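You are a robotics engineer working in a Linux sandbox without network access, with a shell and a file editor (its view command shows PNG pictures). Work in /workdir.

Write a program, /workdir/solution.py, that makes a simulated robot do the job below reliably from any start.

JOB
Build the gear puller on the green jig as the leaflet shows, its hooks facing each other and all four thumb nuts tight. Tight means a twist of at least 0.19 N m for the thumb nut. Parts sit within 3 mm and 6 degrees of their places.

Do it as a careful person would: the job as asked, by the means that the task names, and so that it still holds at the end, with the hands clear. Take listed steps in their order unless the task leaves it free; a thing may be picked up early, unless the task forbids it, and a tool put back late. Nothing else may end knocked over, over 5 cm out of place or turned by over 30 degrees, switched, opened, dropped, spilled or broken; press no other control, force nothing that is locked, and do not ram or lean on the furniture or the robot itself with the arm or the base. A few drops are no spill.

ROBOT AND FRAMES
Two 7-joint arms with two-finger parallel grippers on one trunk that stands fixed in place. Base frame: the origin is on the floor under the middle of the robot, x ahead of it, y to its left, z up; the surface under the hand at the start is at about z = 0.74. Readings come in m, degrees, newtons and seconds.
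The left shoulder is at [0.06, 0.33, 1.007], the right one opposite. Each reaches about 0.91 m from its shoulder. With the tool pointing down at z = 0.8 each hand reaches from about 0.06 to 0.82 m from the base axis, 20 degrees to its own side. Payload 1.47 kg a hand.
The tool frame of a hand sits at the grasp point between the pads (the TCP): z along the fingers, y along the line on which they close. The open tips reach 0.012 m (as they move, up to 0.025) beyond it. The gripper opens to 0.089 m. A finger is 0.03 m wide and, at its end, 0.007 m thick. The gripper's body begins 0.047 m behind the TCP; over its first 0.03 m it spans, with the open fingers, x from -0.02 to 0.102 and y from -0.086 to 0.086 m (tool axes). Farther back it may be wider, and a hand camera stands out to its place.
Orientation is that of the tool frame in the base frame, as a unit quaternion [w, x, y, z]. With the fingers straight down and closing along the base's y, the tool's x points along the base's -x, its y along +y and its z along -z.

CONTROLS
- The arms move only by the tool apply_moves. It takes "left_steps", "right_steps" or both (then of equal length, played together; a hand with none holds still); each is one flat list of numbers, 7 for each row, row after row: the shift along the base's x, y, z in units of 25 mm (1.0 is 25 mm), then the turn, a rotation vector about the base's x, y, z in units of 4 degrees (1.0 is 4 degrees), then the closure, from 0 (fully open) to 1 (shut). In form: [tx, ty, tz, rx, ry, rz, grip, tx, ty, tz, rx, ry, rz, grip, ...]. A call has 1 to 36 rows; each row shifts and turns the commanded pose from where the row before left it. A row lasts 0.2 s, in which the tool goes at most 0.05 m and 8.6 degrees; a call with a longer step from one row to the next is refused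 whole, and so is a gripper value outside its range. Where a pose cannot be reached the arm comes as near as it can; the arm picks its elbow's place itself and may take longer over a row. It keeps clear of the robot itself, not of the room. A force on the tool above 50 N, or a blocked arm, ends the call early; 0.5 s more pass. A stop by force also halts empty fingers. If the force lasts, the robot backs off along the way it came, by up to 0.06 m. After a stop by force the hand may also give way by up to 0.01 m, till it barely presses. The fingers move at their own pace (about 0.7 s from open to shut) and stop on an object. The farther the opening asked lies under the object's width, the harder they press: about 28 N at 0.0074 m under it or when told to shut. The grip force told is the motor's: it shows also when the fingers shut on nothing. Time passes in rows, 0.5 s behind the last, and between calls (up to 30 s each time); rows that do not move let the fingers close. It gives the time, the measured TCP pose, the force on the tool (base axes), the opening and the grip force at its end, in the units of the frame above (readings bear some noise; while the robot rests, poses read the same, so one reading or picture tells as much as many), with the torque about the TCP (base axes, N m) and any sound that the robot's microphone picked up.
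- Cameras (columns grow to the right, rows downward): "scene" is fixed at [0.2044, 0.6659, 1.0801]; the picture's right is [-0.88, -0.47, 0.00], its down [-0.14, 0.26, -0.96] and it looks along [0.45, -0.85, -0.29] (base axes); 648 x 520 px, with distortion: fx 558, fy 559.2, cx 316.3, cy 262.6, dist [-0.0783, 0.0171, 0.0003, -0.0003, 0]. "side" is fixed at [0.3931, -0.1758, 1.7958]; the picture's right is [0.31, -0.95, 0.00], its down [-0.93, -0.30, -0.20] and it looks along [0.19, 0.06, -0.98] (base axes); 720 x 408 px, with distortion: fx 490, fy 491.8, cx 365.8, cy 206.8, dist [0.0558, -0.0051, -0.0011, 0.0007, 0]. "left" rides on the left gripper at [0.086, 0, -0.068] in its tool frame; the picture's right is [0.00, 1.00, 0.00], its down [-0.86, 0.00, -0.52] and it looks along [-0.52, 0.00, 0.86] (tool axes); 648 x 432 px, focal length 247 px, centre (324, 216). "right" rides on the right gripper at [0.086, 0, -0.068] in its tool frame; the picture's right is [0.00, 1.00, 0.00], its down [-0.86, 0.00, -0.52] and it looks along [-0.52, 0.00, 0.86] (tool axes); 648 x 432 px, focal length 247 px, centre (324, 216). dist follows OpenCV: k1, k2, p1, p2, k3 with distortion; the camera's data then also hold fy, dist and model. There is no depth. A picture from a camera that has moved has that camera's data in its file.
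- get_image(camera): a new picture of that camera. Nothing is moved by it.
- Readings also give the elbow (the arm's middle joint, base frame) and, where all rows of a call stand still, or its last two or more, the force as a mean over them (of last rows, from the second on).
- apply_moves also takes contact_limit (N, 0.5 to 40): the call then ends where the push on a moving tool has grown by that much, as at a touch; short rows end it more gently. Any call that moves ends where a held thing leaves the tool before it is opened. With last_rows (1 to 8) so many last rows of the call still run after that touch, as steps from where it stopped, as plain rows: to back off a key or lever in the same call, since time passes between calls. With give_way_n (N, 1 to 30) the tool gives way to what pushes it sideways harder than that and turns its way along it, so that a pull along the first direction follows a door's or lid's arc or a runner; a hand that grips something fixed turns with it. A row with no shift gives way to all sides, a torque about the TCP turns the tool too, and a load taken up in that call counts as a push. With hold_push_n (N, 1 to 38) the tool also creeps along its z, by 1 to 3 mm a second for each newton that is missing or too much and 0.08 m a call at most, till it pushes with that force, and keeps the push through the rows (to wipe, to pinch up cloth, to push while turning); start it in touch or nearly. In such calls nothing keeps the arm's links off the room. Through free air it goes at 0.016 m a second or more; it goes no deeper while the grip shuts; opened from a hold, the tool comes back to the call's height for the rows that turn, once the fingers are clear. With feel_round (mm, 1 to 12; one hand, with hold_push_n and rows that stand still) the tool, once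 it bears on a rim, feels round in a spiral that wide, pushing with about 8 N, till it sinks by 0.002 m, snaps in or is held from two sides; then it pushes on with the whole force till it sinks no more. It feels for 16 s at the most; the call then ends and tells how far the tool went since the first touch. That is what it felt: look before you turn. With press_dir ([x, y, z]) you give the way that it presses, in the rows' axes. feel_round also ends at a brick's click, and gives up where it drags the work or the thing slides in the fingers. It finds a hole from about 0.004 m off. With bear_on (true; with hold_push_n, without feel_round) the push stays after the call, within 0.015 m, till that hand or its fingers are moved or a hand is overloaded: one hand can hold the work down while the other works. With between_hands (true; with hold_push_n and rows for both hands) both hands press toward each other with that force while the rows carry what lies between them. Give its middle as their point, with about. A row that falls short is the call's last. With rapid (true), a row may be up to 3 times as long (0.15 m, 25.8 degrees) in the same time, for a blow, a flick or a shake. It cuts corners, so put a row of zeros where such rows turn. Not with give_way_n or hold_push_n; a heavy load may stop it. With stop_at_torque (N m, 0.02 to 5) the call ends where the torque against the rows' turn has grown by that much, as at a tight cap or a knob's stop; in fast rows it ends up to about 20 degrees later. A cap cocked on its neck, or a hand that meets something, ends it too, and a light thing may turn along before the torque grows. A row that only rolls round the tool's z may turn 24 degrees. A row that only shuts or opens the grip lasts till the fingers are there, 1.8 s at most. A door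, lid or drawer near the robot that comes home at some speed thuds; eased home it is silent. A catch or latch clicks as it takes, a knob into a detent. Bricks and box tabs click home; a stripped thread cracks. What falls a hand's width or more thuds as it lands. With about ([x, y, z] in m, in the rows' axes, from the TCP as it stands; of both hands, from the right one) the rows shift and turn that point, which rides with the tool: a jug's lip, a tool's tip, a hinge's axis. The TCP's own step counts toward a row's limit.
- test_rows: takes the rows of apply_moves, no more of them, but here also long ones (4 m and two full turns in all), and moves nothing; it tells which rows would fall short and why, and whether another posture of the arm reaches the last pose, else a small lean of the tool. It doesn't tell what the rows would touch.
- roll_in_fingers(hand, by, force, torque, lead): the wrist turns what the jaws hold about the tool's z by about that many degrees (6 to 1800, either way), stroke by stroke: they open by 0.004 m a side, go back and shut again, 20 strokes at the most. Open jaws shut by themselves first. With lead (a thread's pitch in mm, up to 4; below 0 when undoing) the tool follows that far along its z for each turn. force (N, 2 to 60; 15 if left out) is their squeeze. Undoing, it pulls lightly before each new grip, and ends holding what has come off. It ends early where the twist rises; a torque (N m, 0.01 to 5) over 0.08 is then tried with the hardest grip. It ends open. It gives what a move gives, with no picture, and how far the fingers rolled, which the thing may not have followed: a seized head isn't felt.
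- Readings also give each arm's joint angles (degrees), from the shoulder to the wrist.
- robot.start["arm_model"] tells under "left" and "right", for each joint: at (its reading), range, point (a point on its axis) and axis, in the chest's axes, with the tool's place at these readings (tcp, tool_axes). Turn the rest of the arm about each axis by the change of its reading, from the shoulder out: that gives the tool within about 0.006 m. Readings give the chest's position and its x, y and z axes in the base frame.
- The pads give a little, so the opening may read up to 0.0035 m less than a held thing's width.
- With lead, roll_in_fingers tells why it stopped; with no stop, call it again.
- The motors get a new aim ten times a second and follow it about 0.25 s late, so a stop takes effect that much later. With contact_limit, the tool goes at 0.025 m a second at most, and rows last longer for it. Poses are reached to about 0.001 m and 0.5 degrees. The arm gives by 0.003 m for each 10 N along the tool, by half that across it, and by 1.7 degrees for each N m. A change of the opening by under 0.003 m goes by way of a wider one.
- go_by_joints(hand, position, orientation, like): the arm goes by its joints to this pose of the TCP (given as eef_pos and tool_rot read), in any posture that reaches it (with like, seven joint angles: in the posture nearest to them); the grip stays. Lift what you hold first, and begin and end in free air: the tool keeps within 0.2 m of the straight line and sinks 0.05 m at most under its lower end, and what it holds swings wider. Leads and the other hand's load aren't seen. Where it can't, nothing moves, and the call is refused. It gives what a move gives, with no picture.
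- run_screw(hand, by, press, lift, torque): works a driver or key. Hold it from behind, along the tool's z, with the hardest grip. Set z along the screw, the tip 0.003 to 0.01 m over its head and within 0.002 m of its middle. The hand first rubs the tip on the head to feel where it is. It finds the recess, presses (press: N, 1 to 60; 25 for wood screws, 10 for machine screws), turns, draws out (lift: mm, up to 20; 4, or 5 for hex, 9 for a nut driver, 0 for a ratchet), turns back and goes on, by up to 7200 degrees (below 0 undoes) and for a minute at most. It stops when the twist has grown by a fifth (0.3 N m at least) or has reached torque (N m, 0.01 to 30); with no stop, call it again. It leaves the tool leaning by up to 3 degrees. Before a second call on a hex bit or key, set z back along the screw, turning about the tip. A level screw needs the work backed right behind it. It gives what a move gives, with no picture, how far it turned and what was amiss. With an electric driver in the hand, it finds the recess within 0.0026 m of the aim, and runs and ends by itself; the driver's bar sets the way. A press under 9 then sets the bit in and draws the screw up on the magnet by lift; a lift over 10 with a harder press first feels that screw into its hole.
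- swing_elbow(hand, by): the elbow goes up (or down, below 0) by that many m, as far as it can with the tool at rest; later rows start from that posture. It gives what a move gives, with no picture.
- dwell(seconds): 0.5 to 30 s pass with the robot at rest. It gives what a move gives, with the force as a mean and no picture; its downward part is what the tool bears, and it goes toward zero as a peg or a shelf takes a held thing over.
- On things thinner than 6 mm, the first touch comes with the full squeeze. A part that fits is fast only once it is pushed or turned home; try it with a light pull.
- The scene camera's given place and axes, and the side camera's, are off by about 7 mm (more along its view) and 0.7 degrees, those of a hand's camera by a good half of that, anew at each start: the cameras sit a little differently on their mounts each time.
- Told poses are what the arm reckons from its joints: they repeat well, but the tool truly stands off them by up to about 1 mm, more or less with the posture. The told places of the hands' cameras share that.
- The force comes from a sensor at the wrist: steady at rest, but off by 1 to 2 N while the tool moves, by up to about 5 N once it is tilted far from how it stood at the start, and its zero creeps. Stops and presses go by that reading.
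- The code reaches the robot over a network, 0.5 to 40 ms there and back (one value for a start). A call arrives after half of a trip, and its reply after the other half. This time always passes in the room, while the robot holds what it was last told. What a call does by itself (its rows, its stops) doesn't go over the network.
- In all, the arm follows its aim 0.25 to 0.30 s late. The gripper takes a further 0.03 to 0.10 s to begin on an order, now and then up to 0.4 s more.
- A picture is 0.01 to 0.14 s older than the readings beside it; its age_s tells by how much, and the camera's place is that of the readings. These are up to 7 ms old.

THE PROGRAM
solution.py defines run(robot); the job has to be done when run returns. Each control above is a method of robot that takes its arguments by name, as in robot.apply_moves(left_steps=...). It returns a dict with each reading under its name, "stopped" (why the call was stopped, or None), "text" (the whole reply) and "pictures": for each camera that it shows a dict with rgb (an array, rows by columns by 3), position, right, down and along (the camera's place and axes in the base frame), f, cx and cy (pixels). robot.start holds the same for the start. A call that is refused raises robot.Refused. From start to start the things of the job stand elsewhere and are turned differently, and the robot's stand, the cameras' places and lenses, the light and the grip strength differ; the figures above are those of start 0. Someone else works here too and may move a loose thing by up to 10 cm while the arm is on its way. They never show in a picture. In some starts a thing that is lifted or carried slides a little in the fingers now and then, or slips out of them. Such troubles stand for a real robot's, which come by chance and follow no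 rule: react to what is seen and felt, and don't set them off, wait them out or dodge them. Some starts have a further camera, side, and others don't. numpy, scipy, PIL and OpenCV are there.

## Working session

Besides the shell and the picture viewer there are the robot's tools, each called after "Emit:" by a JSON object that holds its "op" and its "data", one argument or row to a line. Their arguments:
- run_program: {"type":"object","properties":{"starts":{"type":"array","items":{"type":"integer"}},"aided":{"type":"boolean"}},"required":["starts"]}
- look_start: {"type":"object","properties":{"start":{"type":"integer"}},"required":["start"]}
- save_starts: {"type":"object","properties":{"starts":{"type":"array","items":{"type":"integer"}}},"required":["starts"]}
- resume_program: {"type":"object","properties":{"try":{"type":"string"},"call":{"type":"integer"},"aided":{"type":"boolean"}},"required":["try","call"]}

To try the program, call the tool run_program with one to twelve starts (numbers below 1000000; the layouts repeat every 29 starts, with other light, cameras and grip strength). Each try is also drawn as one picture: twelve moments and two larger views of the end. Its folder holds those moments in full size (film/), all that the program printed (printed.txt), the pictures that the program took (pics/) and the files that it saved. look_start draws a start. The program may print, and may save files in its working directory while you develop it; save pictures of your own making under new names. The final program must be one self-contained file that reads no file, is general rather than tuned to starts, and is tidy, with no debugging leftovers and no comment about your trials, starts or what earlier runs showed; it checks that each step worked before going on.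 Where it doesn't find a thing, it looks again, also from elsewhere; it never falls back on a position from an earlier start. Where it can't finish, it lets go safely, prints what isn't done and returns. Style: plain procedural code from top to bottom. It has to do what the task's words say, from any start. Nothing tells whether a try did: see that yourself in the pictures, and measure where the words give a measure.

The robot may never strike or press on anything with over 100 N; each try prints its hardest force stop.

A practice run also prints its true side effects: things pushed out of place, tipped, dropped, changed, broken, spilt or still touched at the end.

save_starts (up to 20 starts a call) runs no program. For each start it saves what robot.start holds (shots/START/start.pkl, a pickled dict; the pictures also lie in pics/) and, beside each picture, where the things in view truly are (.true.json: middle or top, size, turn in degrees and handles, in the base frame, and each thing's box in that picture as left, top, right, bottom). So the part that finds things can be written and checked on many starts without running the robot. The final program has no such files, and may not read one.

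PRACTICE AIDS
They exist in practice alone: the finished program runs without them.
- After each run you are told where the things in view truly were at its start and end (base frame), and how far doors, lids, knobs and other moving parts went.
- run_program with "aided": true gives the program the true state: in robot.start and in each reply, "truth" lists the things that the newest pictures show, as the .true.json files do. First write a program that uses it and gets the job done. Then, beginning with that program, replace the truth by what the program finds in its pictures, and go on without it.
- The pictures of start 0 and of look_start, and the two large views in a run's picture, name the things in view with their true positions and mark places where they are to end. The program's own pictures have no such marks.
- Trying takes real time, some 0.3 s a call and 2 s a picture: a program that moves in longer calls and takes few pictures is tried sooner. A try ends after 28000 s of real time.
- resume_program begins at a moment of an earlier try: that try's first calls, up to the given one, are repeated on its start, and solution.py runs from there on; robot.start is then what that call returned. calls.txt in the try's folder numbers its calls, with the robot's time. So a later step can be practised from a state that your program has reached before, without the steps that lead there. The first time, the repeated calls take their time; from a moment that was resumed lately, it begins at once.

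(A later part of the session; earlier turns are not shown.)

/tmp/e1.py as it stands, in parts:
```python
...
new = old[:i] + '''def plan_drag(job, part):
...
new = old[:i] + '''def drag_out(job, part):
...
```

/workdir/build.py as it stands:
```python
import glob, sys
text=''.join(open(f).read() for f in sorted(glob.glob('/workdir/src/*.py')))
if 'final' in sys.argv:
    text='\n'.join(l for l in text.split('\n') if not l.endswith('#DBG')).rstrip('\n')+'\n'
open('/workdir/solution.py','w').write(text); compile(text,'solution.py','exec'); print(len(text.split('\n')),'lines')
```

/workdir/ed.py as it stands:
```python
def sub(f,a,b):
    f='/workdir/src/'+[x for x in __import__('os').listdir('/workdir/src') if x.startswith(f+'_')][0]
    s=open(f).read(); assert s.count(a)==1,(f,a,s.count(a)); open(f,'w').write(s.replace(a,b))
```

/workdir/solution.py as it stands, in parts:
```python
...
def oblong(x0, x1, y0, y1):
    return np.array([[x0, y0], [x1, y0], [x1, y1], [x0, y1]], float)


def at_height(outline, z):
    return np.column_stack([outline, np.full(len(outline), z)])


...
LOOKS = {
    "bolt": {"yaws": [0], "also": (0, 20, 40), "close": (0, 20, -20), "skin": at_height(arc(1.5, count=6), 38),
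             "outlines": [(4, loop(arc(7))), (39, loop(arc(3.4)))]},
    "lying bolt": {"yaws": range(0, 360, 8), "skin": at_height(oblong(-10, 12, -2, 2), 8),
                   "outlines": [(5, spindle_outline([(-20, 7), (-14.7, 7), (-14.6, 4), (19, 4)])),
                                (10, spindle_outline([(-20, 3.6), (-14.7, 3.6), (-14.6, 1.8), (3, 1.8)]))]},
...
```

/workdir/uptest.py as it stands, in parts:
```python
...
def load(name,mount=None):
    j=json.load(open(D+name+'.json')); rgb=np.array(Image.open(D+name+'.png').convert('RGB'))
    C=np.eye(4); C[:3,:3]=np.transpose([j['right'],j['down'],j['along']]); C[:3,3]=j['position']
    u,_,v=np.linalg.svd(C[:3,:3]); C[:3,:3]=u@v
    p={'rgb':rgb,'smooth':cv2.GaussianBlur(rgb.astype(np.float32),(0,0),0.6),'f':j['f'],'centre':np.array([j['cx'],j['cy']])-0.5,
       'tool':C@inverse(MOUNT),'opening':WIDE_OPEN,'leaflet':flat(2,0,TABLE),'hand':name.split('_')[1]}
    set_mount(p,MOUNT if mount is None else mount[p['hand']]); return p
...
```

```bash
cd /workdir && cp final_a.py solution.py; grep -v '   \. ' runs/032_start149/log.txt | cut -c1-220 | tail -50
```

```text
 302.7 #5 mount right [0.43 2.8 -1.3]
 333.4 #11 mount left [0.88 2.5 10.5]
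 333.4 #11 found right leg 0.736 (618.0 -256.2 740.0 y14.9 t0.0,0.0)
 333.4 #11 found left leg 0.734 (748.3 -258.2 740.0 y-11.0 t0.0,0.0)
 333.4 #11 found nut 0.786 (666.2 -371.4 740.0 y-0.4 t0.0,0.0)
 333.4 #11 found nut 0.767 (467.0 26.4 740.0 y-0.3 t0.0,0.0)
 333.4 #11 found nut 0.743 (835.5 -339.5 740.0 y0.1 t0.0,0.0)
 333.4 #11 found nut 0.725 (796.5 -135.8 740.0 y-0.1 t0.0,0.0)
 333.4 #11 found strap 0.648 (577.5 216.3 755.0 y109.6 t0.0,0.0)
 333.4 #11 found strap 0.633 (674.3 254.4 755.0 y111.6 t0.0,0.0)
 333.4 #11    not strap 0.589 (615.5 -21.4 755.0 y153.8 t0.0,0.0) False
 333.4 #11 LOOK ALL OVER ['yoke'] None
 401.9 #23 found head-down yoke 0.529 (749.8 16.3 740.0 y9.5 t0.0,0.0)
 401.9 #23 PICK head-down yoke left True 5.53 (753.4 16.9 816.6 y9.5 t-17.7,-2.9) 0.028 0.048
 437.9 #24 check head-down yoke 0.651 [0.19, 0.65, 0.3] (750.3 15.3 740.0 y9.3 t0.0,0.0) was head-down yoke (749.8 16.3 740.0 y9.5 t0.0,0.0)
 442.2 #24    out 0
 443.7 #24 PUT DOWN yoke (375.2 -65.6 740.0 y-60.0 t0.0,0.0) (377.9 -68.1 807.0 y-21.0 t1.3,38.8)
 453.4 #24 touch -0.108
 455.7 #24 PICK yoke right True 10.5 (375.2 -65.6 755.5 y-60.0 t0.0,0.0) 0.0889 0.0015
 465.6 #25 check yoke 0.396 [0.4] (374.0 -68.1 740.0 y-59.1 t0.0,0.0) was yoke (375.2 -65.6 740.0 y-60.0 t0.0,0.0)
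 471.5 #25    out 0
 473.1 #25 SEAT yoke 0.273 (639.2 -64.6 770.8 y0.0 t-0.0,0.0)
 476.3 #26 held yoke 0.455 0.503 3.16 (0.7 -0.5 14.1 y1.3 t-0.4,-0.0) was (-0.0 0.0 14.8 y-0.0 t-0.0,-0.0) op 83.5
 476.3 #26 jig [0.60 0.42 0.89 0.29 0.51 0.64 0.62] (574.7 -64.4 752.0 y0.0 t0.0,0.0)
 483.1 #26 down [0.48 0.23 0.40]
 485.4 #27 seated yoke 0.513 (1.0 0.4 0.0 y-1.8 t0.0,0.0)
 485.4 #27 PICK left leg right True 2.73 (708.0 -250.4 767.0 y-11.0 t0.0,0.0) 0.027 0.002
 489.1 #28 check left leg 0.676 [0.68, 0.55, 0.39, 0.43] (748.5 -258.6 740.0 y-11.9 t0.0,0.0) was left leg (748.3 -258.2 740.0 y-11.0 t0.0,0.0)
 494.0 #28    out 0
 495.6 #28 SEAT left leg 0.391 (549.1 -7.2 783.4 y-1.8 t0.0,0.0)
 499.0 #29 held left leg 0.525 0.536 1.2 (40.6 -0.3 27.2 y-0.7 t-0.1,0.6) was (40.6 -0.0 27.4 y0.0 t-0.0,-0.0) op 15.6
 499.0 #29 jig [0.38 0.39 0.67 0.63 0.37 0.62 0.43 0.34] (575.7 -64.9 752.0 y-0.5 t0.0,0.0)
 505.9 #29 down [0.18 -0.40 0.50]
 508.2 #30 seated left leg 0.569 (-0.3 -0.7 0.0 y0.1 t0.0,0.0)
```

View /workdir/runs/032_start149/film.png

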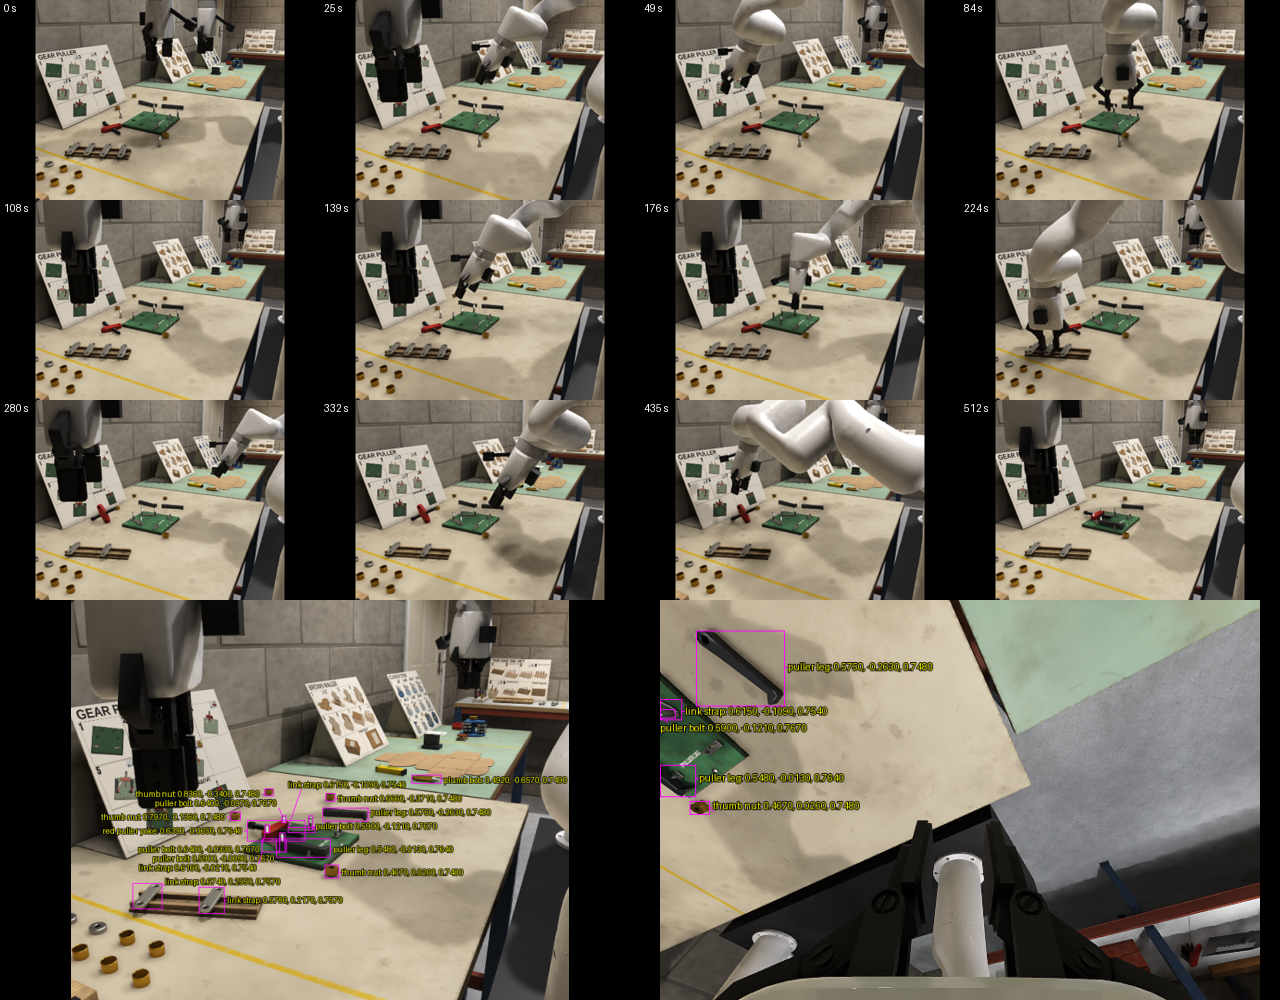

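```bash
cd /workdir && sed -n '/^NUT_GAP/,/^MOST_TRIES/p' src/i_seat.py; cat runs/030_start137/printed.txt; grep -n get_image runs/030_start137/calls.txt | tail -16; wc -l runs/030_start137/calls.txt
```

```text
NUT_GAP = 0.031
RESISTING, SNUG, TIGHT, FIRM = 0.08, 0.13, 0.19, 0.26


def stroke_for(job, hold, place):
    """The longest clockwise stroke about a nut that the arm has room for: the tool's pose at its start, and its angle."""
    hand, axis, points = hold["hand"], place[:3, 3], gripper_points(NUT_GAP, hold["width"])
    maps, tool, room = relief(job), place @ inverse(hold["held"]), {1: 0, -1: 0}
    for sense in room:
        while room[sense] < 330 and tool_cost(maps, hand, swung(tool, axis, sense * (room[sense] + 6)), points) < np.inf:
            room[sense] += 6
    return {"hand": hand, "axis": axis, "start": swung(tool, axis, room[1]), "angle": room[1] + room[-1],
            "pace": 24 if tool[2, 2] < -0.998 else 8}


def twist(job, stroke, end, pace, lead=0.0, **options):
    """Turns the tool about the nut to an angle of its stroke, sinking by lead a turn. Gives whether a torque stopped it."""
    def angle_now():
        return (azimuth(stroke["start"][:, 0]) - azimuth(job["aim"][stroke["hand"]][:, 0]) + 15) % 360 - 15

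    begin = angle_now()
    angles = np.linspace(begin, end, int(abs(end - begin) / pace) + 2)[1:]
    poses = [raised(swung(stroke["start"], stroke["axis"], -angle), max(stroke["high"] - lead * (angle - begin) / 360, -MM))
             for angle in angles]
    stopped = send(job, stroke["hand"], poses, rapid=pace > 8, **options)
    stroke["high"] -= lead * (angle_now() - begin) / 360
    return "torque" in (stopped or "")


def regrip(job, stroke, back_to):
    """Opens, turns back and grips the nut again. Gives the twist that the new grip itself puts on it."""
    hand = stroke["hand"]
    work_fingers(job, hand, NUT_GAP)
    twist(job, stroke, back_to, stroke["pace"])
    free = job["reading"][hand + "_moment"][2]
    work_fingers(job, hand, 0)
    return job["reading"][hand + "_moment"][2] - free


def tighten(job, stroke, goal, pace):
    """One slow stroke with a new grip. Gives whether the nut stood up to this twist before the pads slipped."""
    end = min(stroke["angle"], 150)
    preload = regrip(job, stroke, max(end - 12 * pace, 0))
    felt = twist(job, stroke, end, pace, stop_at_torque=round(goal - min(preload, 0.1), 3))
    log(job, "tighten", goal, preload, felt, nut_truth(job, stroke))  #DBG
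    return felt


def screw_down(job, hold, place, high):
    """Runs a nut down from the bolt's tip and tightens it. Gives whether it is felt to be tight.

    A weak grip slips before the nut is firm, but each such stroke takes it a little further.
    """
    stroke, firm = {**stroke_for(job, hold, place), "high": high}, 0
    log(job, "STROKE", stroke["angle"], stroke["pace"])  #DBG
    for _ in range(60):
        resists = twist(job, stroke, stroke["angle"], stroke["pace"], THREAD_PITCH * MM, stop_at_torque=RESISTING)
        if not is_held(job, hold):
            return False
        log(job, "stroke", resists, stroke["high"] / MM, nut_truth(job, stroke))  #DBG
        if (resists and stroke["high"] < 0.001) or stroke["high"] < -0.005:
            break
        regrip(job, stroke, 0)
    if not any(tighten(job, stroke, SNUG, 3) for _ in range(50)):
        return False
    for _ in range(9 if job["reading"][hold["hand"] + "_finger_force"] > 25 else 15):
        firm += tighten(job, stroke, FIRM, 3)
        if firm == 2:
            return True
    return any(tighten(job, stroke, TIGHT, 2) for _ in range(20))


# ---------------------------------------------------------------- the job

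MOST_TRIES, AWKWARD = 28, 100
Not done: the full twist wasn't felt on 1 of the nuts.
214:214 382.4 s get_image
227:227 404.9 s get_image
235:235 417.5 s get_image
240:240 425.0 s get_image
244:244 435.1 s get_image
250:250 444.3 s get_image
356:356 665.3 s get_image
359:359 670.7 s get_image
365:365 680.2 s get_image
543:543 1031.2 s get_image
547:547 1037.0 s get_image
553:553 1046.3 s get_image
655:655 1240.5 s get_image
658:658 1245.6 s get_image
664:664 1256.1 s get_image
778:778 1475.8 s get_image
779 runs/030_start137/calls.txt
```

```bash
cd /workdir; awk 'NR>=250 && NR<=545 {d=$2-p; p=$2; printf "%s:%.1f ", $1, d; if (NR%24==0) print ""}' runs/030_start137/calls.txt; echo; ls runs/030_start137/pics/*.png | xargs -n1 basename | sort -n | tail -14 | tr '\n' ' '; python3 - <<'E'
import glob,os,re,json
from PIL import Image, ImageDraw
fs=sorted(glob.glob('runs/030_start137/pics/*.png'),key=lambda f:int(re.match(r'(\d+)',os.path.basename(f)).group(1)))[-11:-2]
W=Image.new('RGB',(3*648,3*432))
for i,f in enumerate(fs):
    im=Image.open(f).convert('RGB'); ImageDraw.Draw(im).text((5,5),os.path.basename(f),fill=(255,0,0)); W.paste(im,((i%3)*648,(i//3)*432))
    print(os.path.basename(f),json.load(open(f[:-4]+'.json')))
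W.save('/tmp/n137.png')
E
```

```text
250:444.3 251:1.4 252:2.0 253:2.4 254:1.0 255:3.3 256:1.0 257:3.8 258:1.0 259:3.4 260:0.9 261:3.4 262:1.0 263:3.5 264:1.0 
265:3.4 266:1.4 267:3.4 268:1.3 269:3.4 270:1.2 271:3.5 272:1.0 273:3.4 274:1.0 275:3.4 276:1.0 277:3.4 278:1.2 279:3.3 280:1.0 281:2.2 282:1.4 283:0.7 284:1.0 285:2.5 286:1.0 287:0.7 288:1.0 
289:6.4 290:1.8 291:1.0 292:0.9 293:5.6 294:1.8 295:1.0 296:1.2 297:5.5 298:1.8 299:1.0 300:1.0 301:5.2 302:1.7 303:1.0 304:1.0 305:5.6 306:1.8 307:1.0 308:0.9 309:5.6 310:1.8 311:1.0 312:0.9 
313:5.6 314:1.8 315:1.0 316:1.2 317:4.8 318:0.9 319:1.1 320:1.0 321:4.4 322:1.2 323:0.9 324:1.0 325:5.6 326:1.8 327:1.0 328:1.0 329:5.5 330:1.8 331:1.0 332:1.0 333:3.9 334:1.0 335:1.9 336:1.0 
337:5.4 338:1.9 339:1.2 340:0.9 341:5.2 342:1.0 343:1.0 344:1.0 345:4.8 346:0.9 347:1.0 348:1.0 349:5.6 350:1.0 351:0.9 352:1.0 353:1.0 354:1.0 355:1.3 356:0.1 357:4.0 358:1.4 359:0.0 360:1.0 
361:2.8 362:1.0 363:1.6 364:3.1 365:0.0 366:1.5 367:1.7 368:2.0 369:1.0 370:3.3 371:1.0 372:3.5 373:1.0 374:3.3 375:1.0 376:3.4 377:1.0 378:3.5 379:1.0 380:3.3 381:1.0 382:3.4 383:1.0 384:3.4 
385:0.9 386:3.4 387:1.0 388:3.4 389:1.2 390:3.4 391:0.9 392:3.4 393:1.2 394:3.4 395:0.9 396:1.8 397:1.0 398:0.8 399:0.9 400:0.9 401:1.0 402:0.8 403:1.0 404:4.8 405:0.9 406:1.0 407:1.0 408:4.4 
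409:1.0 410:1.0 411:1.0 412:4.3 413:1.0 414:1.0 415:1.2 416:4.4 417:0.9 418:1.0 419:1.0 420:4.4 421:1.0 422:0.9 423:1.4 424:4.4 425:1.0 426:1.0 427:1.0 428:4.1 429:1.0 430:1.0 431:0.9 432:4.4 
433:1.0 434:1.1 435:1.2 436:4.3 437:1.0 438:1.0 439:1.2 440:4.4 441:0.9 442:1.1 443:1.0 444:5.2 445:1.0 446:0.9 447:1.0 448:4.8 449:1.0 450:1.0 451:0.9 452:4.4 453:1.4 454:1.0 455:1.2 456:5.2 
457:1.4 458:0.9 459:1.0 460:5.2 461:1.0 462:0.9 463:1.0 464:4.8 465:1.0 466:1.0 467:0.9 468:4.8 469:1.0 470:1.1 471:1.0 472:4.8 473:1.0 474:1.0 475:0.9 476:4.8 477:1.4 478:1.0 479:1.0 480:4.8 
481:1.0 482:0.9 483:1.0 484:5.2 485:1.0 486:1.0 487:0.9 488:4.8 489:1.0 490:1.0 491:1.0 492:5.6 493:0.9 494:1.0 495:1.0 496:4.8 497:1.0 498:0.9 499:1.0 500:5.2 501:1.9 502:1.0 503:1.0 504:4.8 
505:0.9 506:1.0 507:1.0 508:5.3 509:1.3 510:1.0 511:1.0 512:6.0 513:0.9 514:1.0 515:1.0 516:4.9 517:0.9 518:1.0 519:1.0 520:4.8 521:1.0 522:1.0 523:0.9 524:5.6 525:1.0 526:1.0 527:1.0 528:5.1 
529:1.0 530:1.0 531:1.0 532:5.9 533:1.0 534:1.0 535:1.0 536:6.0 537:1.3 538:1.0 539:1.0 540:6.0 541:1.0 542:1.3 543:0.1 544:3.2 545:1.2 
run 021 = stress (exp_drop2.py: drops anywhere, <=8) aided 47-58 after check_jig/is_double/earlier
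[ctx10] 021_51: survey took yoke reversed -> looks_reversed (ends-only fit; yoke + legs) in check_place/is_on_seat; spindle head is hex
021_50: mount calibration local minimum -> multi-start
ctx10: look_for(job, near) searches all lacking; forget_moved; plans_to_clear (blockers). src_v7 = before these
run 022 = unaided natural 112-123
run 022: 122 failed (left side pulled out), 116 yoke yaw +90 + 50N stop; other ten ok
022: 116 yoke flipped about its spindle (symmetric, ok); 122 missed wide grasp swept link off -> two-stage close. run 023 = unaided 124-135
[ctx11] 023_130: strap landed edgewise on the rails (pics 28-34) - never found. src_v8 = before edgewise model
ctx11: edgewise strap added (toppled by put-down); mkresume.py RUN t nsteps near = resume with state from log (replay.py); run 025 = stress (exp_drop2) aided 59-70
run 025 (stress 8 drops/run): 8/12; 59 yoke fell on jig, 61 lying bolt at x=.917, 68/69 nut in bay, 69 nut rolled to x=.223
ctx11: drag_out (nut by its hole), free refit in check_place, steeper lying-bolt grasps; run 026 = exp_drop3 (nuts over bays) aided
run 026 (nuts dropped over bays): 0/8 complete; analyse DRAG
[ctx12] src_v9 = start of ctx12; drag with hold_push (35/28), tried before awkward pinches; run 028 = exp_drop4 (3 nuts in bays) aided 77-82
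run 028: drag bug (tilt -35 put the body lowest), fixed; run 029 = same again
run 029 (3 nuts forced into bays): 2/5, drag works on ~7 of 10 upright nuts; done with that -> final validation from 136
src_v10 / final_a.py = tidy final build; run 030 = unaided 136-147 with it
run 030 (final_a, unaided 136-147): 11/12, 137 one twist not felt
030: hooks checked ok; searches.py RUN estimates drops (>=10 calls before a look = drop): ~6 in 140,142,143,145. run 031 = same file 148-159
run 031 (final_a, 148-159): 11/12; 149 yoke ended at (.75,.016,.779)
288_right.png {'position': [0.714, 0.0594, 0.8895], 'right': [0.4996, -0.8663, 0.0009], 'down': [-0.7413, -0.4269, 0.5179], 'along': [-0.4483, -0.2594, -0.8555], 'f': 247.1, 'cx': 324.0, 'cy': 216.0, 'age_s': 0.021}
401_right.png {'position': [0.6759, 0.0941, 0.9117], 'right': [0.9061, -0.423, -0.0006], 'down': [-0.362, -0.7763, 0.5162], 'along': [-0.2188, -0.4674, -0.8565], 'f': 247.1, 'cx': 324.0, 'cy': 216.0, 'age_s': 0.038}
404_right.png {'position': [0.6936, -0.2844, 0.8883], 'right': [0.0057, -1.0, 0.0014], 'down': [-0.8564, -0.0041, 0.5163], 'along': [-0.5164, -0.0041, -0.8564], 'f': 247.1, 'cx': 324.0, 'cy': 216.0, 'age_s': 0.04}
411_right.png {'position': [0.7131, -0.0052, 0.8908], 'right': [0.4967, -0.8679, -0.0025], 'down': [-0.7441, -0.4273, 0.5136], 'along': [-0.4468, -0.2532, -0.8581], 'f': 247.1, 'cx': 324.0, 'cy': 216.0, 'age_s': 0.031}
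596_right.png {'position': [0.7112, 0.002, 0.9115], 'right': [0.5739, -0.8189, 0.0039], 'down': [-0.702, -0.4895, 0.5173], 'along': [-0.4218, -0.2996, -0.8558], 'f': 247.1, 'cx': 324.0, 'cy': 216.0, 'age_s': 0.03}
601_right.png {'position': [0.462, 0.0574, 0.8878], 'right': [0.7043, -0.7099, -0.001], 'down': [-0.607, -0.603, 0.5176], 'along': [-0.3681, -0.3639, -0.8557], 'f': 247.1, 'cx': 324.0, 'cy': 216.0, 'age_s': 0.047}
607_right.png {'position': [0.6651, 0.0841, 0.8902], 'right': [0.5031, -0.8643, -0.0001], 'down': [-0.742, -0.432, 0.5128], 'along': [-0.4432, -0.2579, -0.8585], 'f': 247.1, 'cx': 324.0, 'cy': 216.0, 'age_s': 0.043}
712_right.png {'position': [0.6265, 0.1192, 0.9129], 'right': [0.9092, -0.4165, 0.0029], 'down': [-0.3579, -0.7776, 0.517], 'along': [-0.2131, -0.471, -0.856], 'f': 247.1, 'cx': 324.0, 'cy': 216.0, 'age_s': 0.032}
715_right.png {'position': [0.5604, -0.0321, 0.8897], 'right': [1.0, -0.0043, 0.002], 'down': [-0.0046, -0.8595, 0.5112], 'along': [-0.0005, -0.5112, -0.8595], 'f': 247.1, 'cx': 324.0, 'cy': 216.0, 'age_s': 0.037}
```

View /tmp/n137.png

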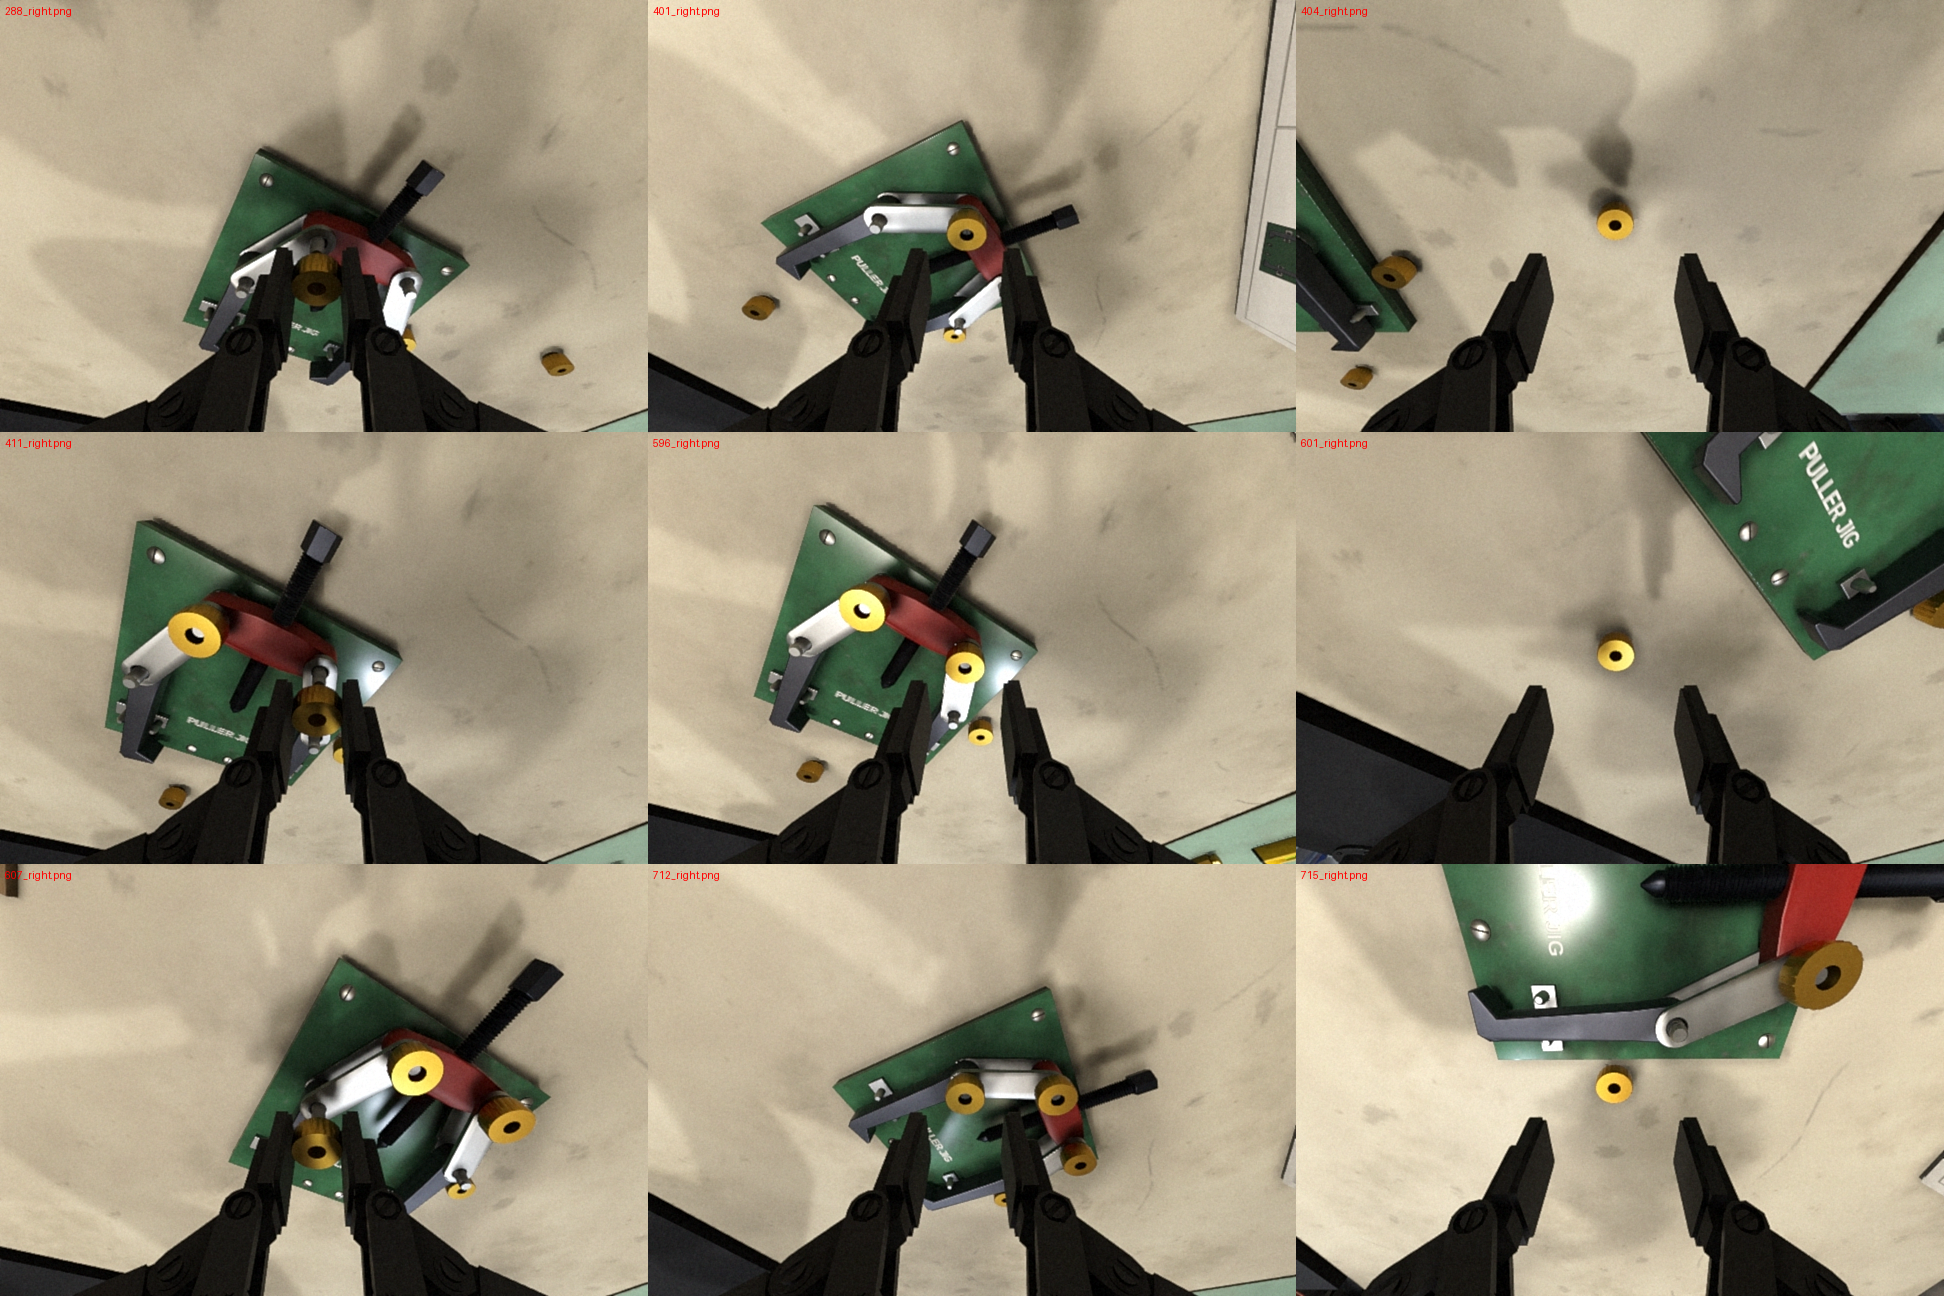

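```bash
cd /workdir && python3 build.py final && python3 /tmp/lint.py; diff final_a.py solution.py; grep -n -i "DBG\|log(\|open(\|pickle\|truth" solution.py; cp solution.py final_b.py; cp -r src src_v11
```

```text
1812 lines
unused top []
long [(359, 136)]
['        print("Stopped early:", refusal)', '        print("Not done: these parts aren\'t in place:", ", ".join(step["kind"] for step in open_steps(job)))', '        print("Not done: the full twist wasn\'t felt on", loose_nuts, "of the nuts.")']
209a210,211
>           "head-down yoke": pose((0, 0, 0.0379), (0, 28.4, 0)) @ pose((0, 0.008, 0), (90, 0, 0)),
>           "tip-down yoke": pose((0, 0, 0.0368), (0, -32.3, 0)) @ pose((0, 0.008, 0), (90, 0, 0)),
352a355,361
> def upended_looks(sense):
>     """A yoke that stands on one eye and on the end of its spindle that lies in this sense along x."""
>     sides = [(68, 5, 24, 7.5), (40, -15, 5, 7.5), (68, -58, -40, 5), (52, -38, -20, 5), (12, 35, 55, 5)]
>     return {"yaws": range(0, 360, 4), "skin": at_height(oblong(10 * sense, 18 * sense, -3, 3), 72),
>             "outlines": [(z, np.array([[start * sense, y], [end * sense, y]])) for z, start, end, half in sides for y in (half, -half)]}
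> 
> 
391a401,402
>     "head-down yoke": upended_looks(1),
>     "tip-down yoke": upended_looks(-1),
961a973,974
>     "head-down yoke": grasps_at("turn", (9, 0), LENGTHWISE, 16, (8, 54, 66), (48,), range(0, 43, 6), (0,), LEANS[:7]),
>     "tip-down yoke": grasps_at("turn", (-10, 0), LENGTHWISE, 16, (8, 52, 64), (46,), range(0, 43, 6), (0,), LEANS[:7]),
992,993c1005,1008
< # Where an edgewise strap comes to lie, seen from itself, when it is let go of at a slant.
< TOPPLED = pose((0, 0.002, 0), (30, 0, 0)) @ pose((0, 0.017, 0))
---
> # Where a part that stands on edge comes to lie, seen from itself, when it is let go of at a slant.
> TOPPLED = {kind: pose((0, 0.008, 0), (35, 0, 0)) @ pose((0, 0, 0.008), (-90, 0, 0)) @ LIES[kind]
>            for kind in ("head-down yoke", "tip-down yoke")}
> TOPPLED["edgewise strap"] = pose((0, 0.002, 0), (30, 0, 0)) @ pose((0, 0.017, 0))
1317c1332
<     A flat strap is never taken for an edgewise one here, since from its end that looks like any straight edge.
---
>     A flat strap or yoke is never taken to stand on edge here, since from its end that looks like any straight edge.
1320c1335
<     kinds = ["strap"] if old["kind"] == "strap" else [kind for kind in LIES if family(kind) == family(old["kind"])]
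---
>     kinds = [kind for kind in LIES if family(kind) == family(old["kind"]) and (old["kind"] in FALLEN or kind not in TOPPLED)]
1494c1509
<     """Gets a held part the right way up: a strap or a lying part by the way it is put down, any other with both hands."""
---
>     """Gets a held part the right way up: by the way it is put down if that will do, or else with both hands."""
1497,1498c1512,1513
<     if wanted == "strap":
<         hold["held"], hold["part"]["kind"] = hold["held"] @ TOPPLED, wanted
---
>     if kind in TOPPLED:
>         hold["held"], hold["part"]["kind"] = hold["held"] @ TOPPLED[kind], wanted
368:    return np.log(picture["smooth"] + 25)
378:    return np.dstack([np.log(np.clip(np.minimum(red, green) / blue, 1.15, 1.9))] * 3) * 2
```

```bash
cd /workdir && python3 - <<'E'
from ed import sub
sub('d','''    """A yoke that stands on one eye and on the end of its spindle that lies in this sense along x."""
    sides = [(68, 5, 24, 7.5), (40, -15, 5, 7.5), (68, -58, -40, 5), (52, -38, -20, 5), (12, 35, 55, 5)]
    return {"yaws": range(0, 360, 4), "skin": at_height(oblong(10 * sense, 18 * sense, -3, 3), 72),
            "outlines": [(z, np.array([[start * sense, y], [end * sense, y]])) for z, start, end, half in sides for y in (half, -half)]}''',
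'''    """A yoke that stands on one eye and on the end of its spindle that lies in this sense along x."""
    sides = [(68, 5, 24, 7.5), (40, -15, 5, 7.5), (68, -58, -40, 5), (52, -38, -20, 5), (12, 35, 55, 5)]
    lines = [(z, np.array([[start * sense, y], [end * sense, y]])) for z, start, end, half in sides for y in (half, -half)]
    return {"yaws": range(0, 360, 4), "skin": at_height(oblong(10 * sense, 18 * sense, -3, 3), 72), "outlines": lines}''')
E
python3 build.py final && python3 /tmp/lint.py; cp solution.py final_b.py; rm -r src_v11; cp -r src src_v11; python3 -c "import solution; print(solution.LOOKS['tip-down yoke']['outlines'][0])"
```

```text
1812 lines
unused top []
long []
['        print("Stopped early:", refusal)', '        print("Not done: these parts aren\'t in place:", ", ".join(step["kind"] for step in open_steps(job)))', '        print("Not done: the full twist wasn\'t felt on", loose_nuts, "of the nuts.")']
(68, array([[ -5. ,   7.5],
       [-24. ,   7.5]]))
```

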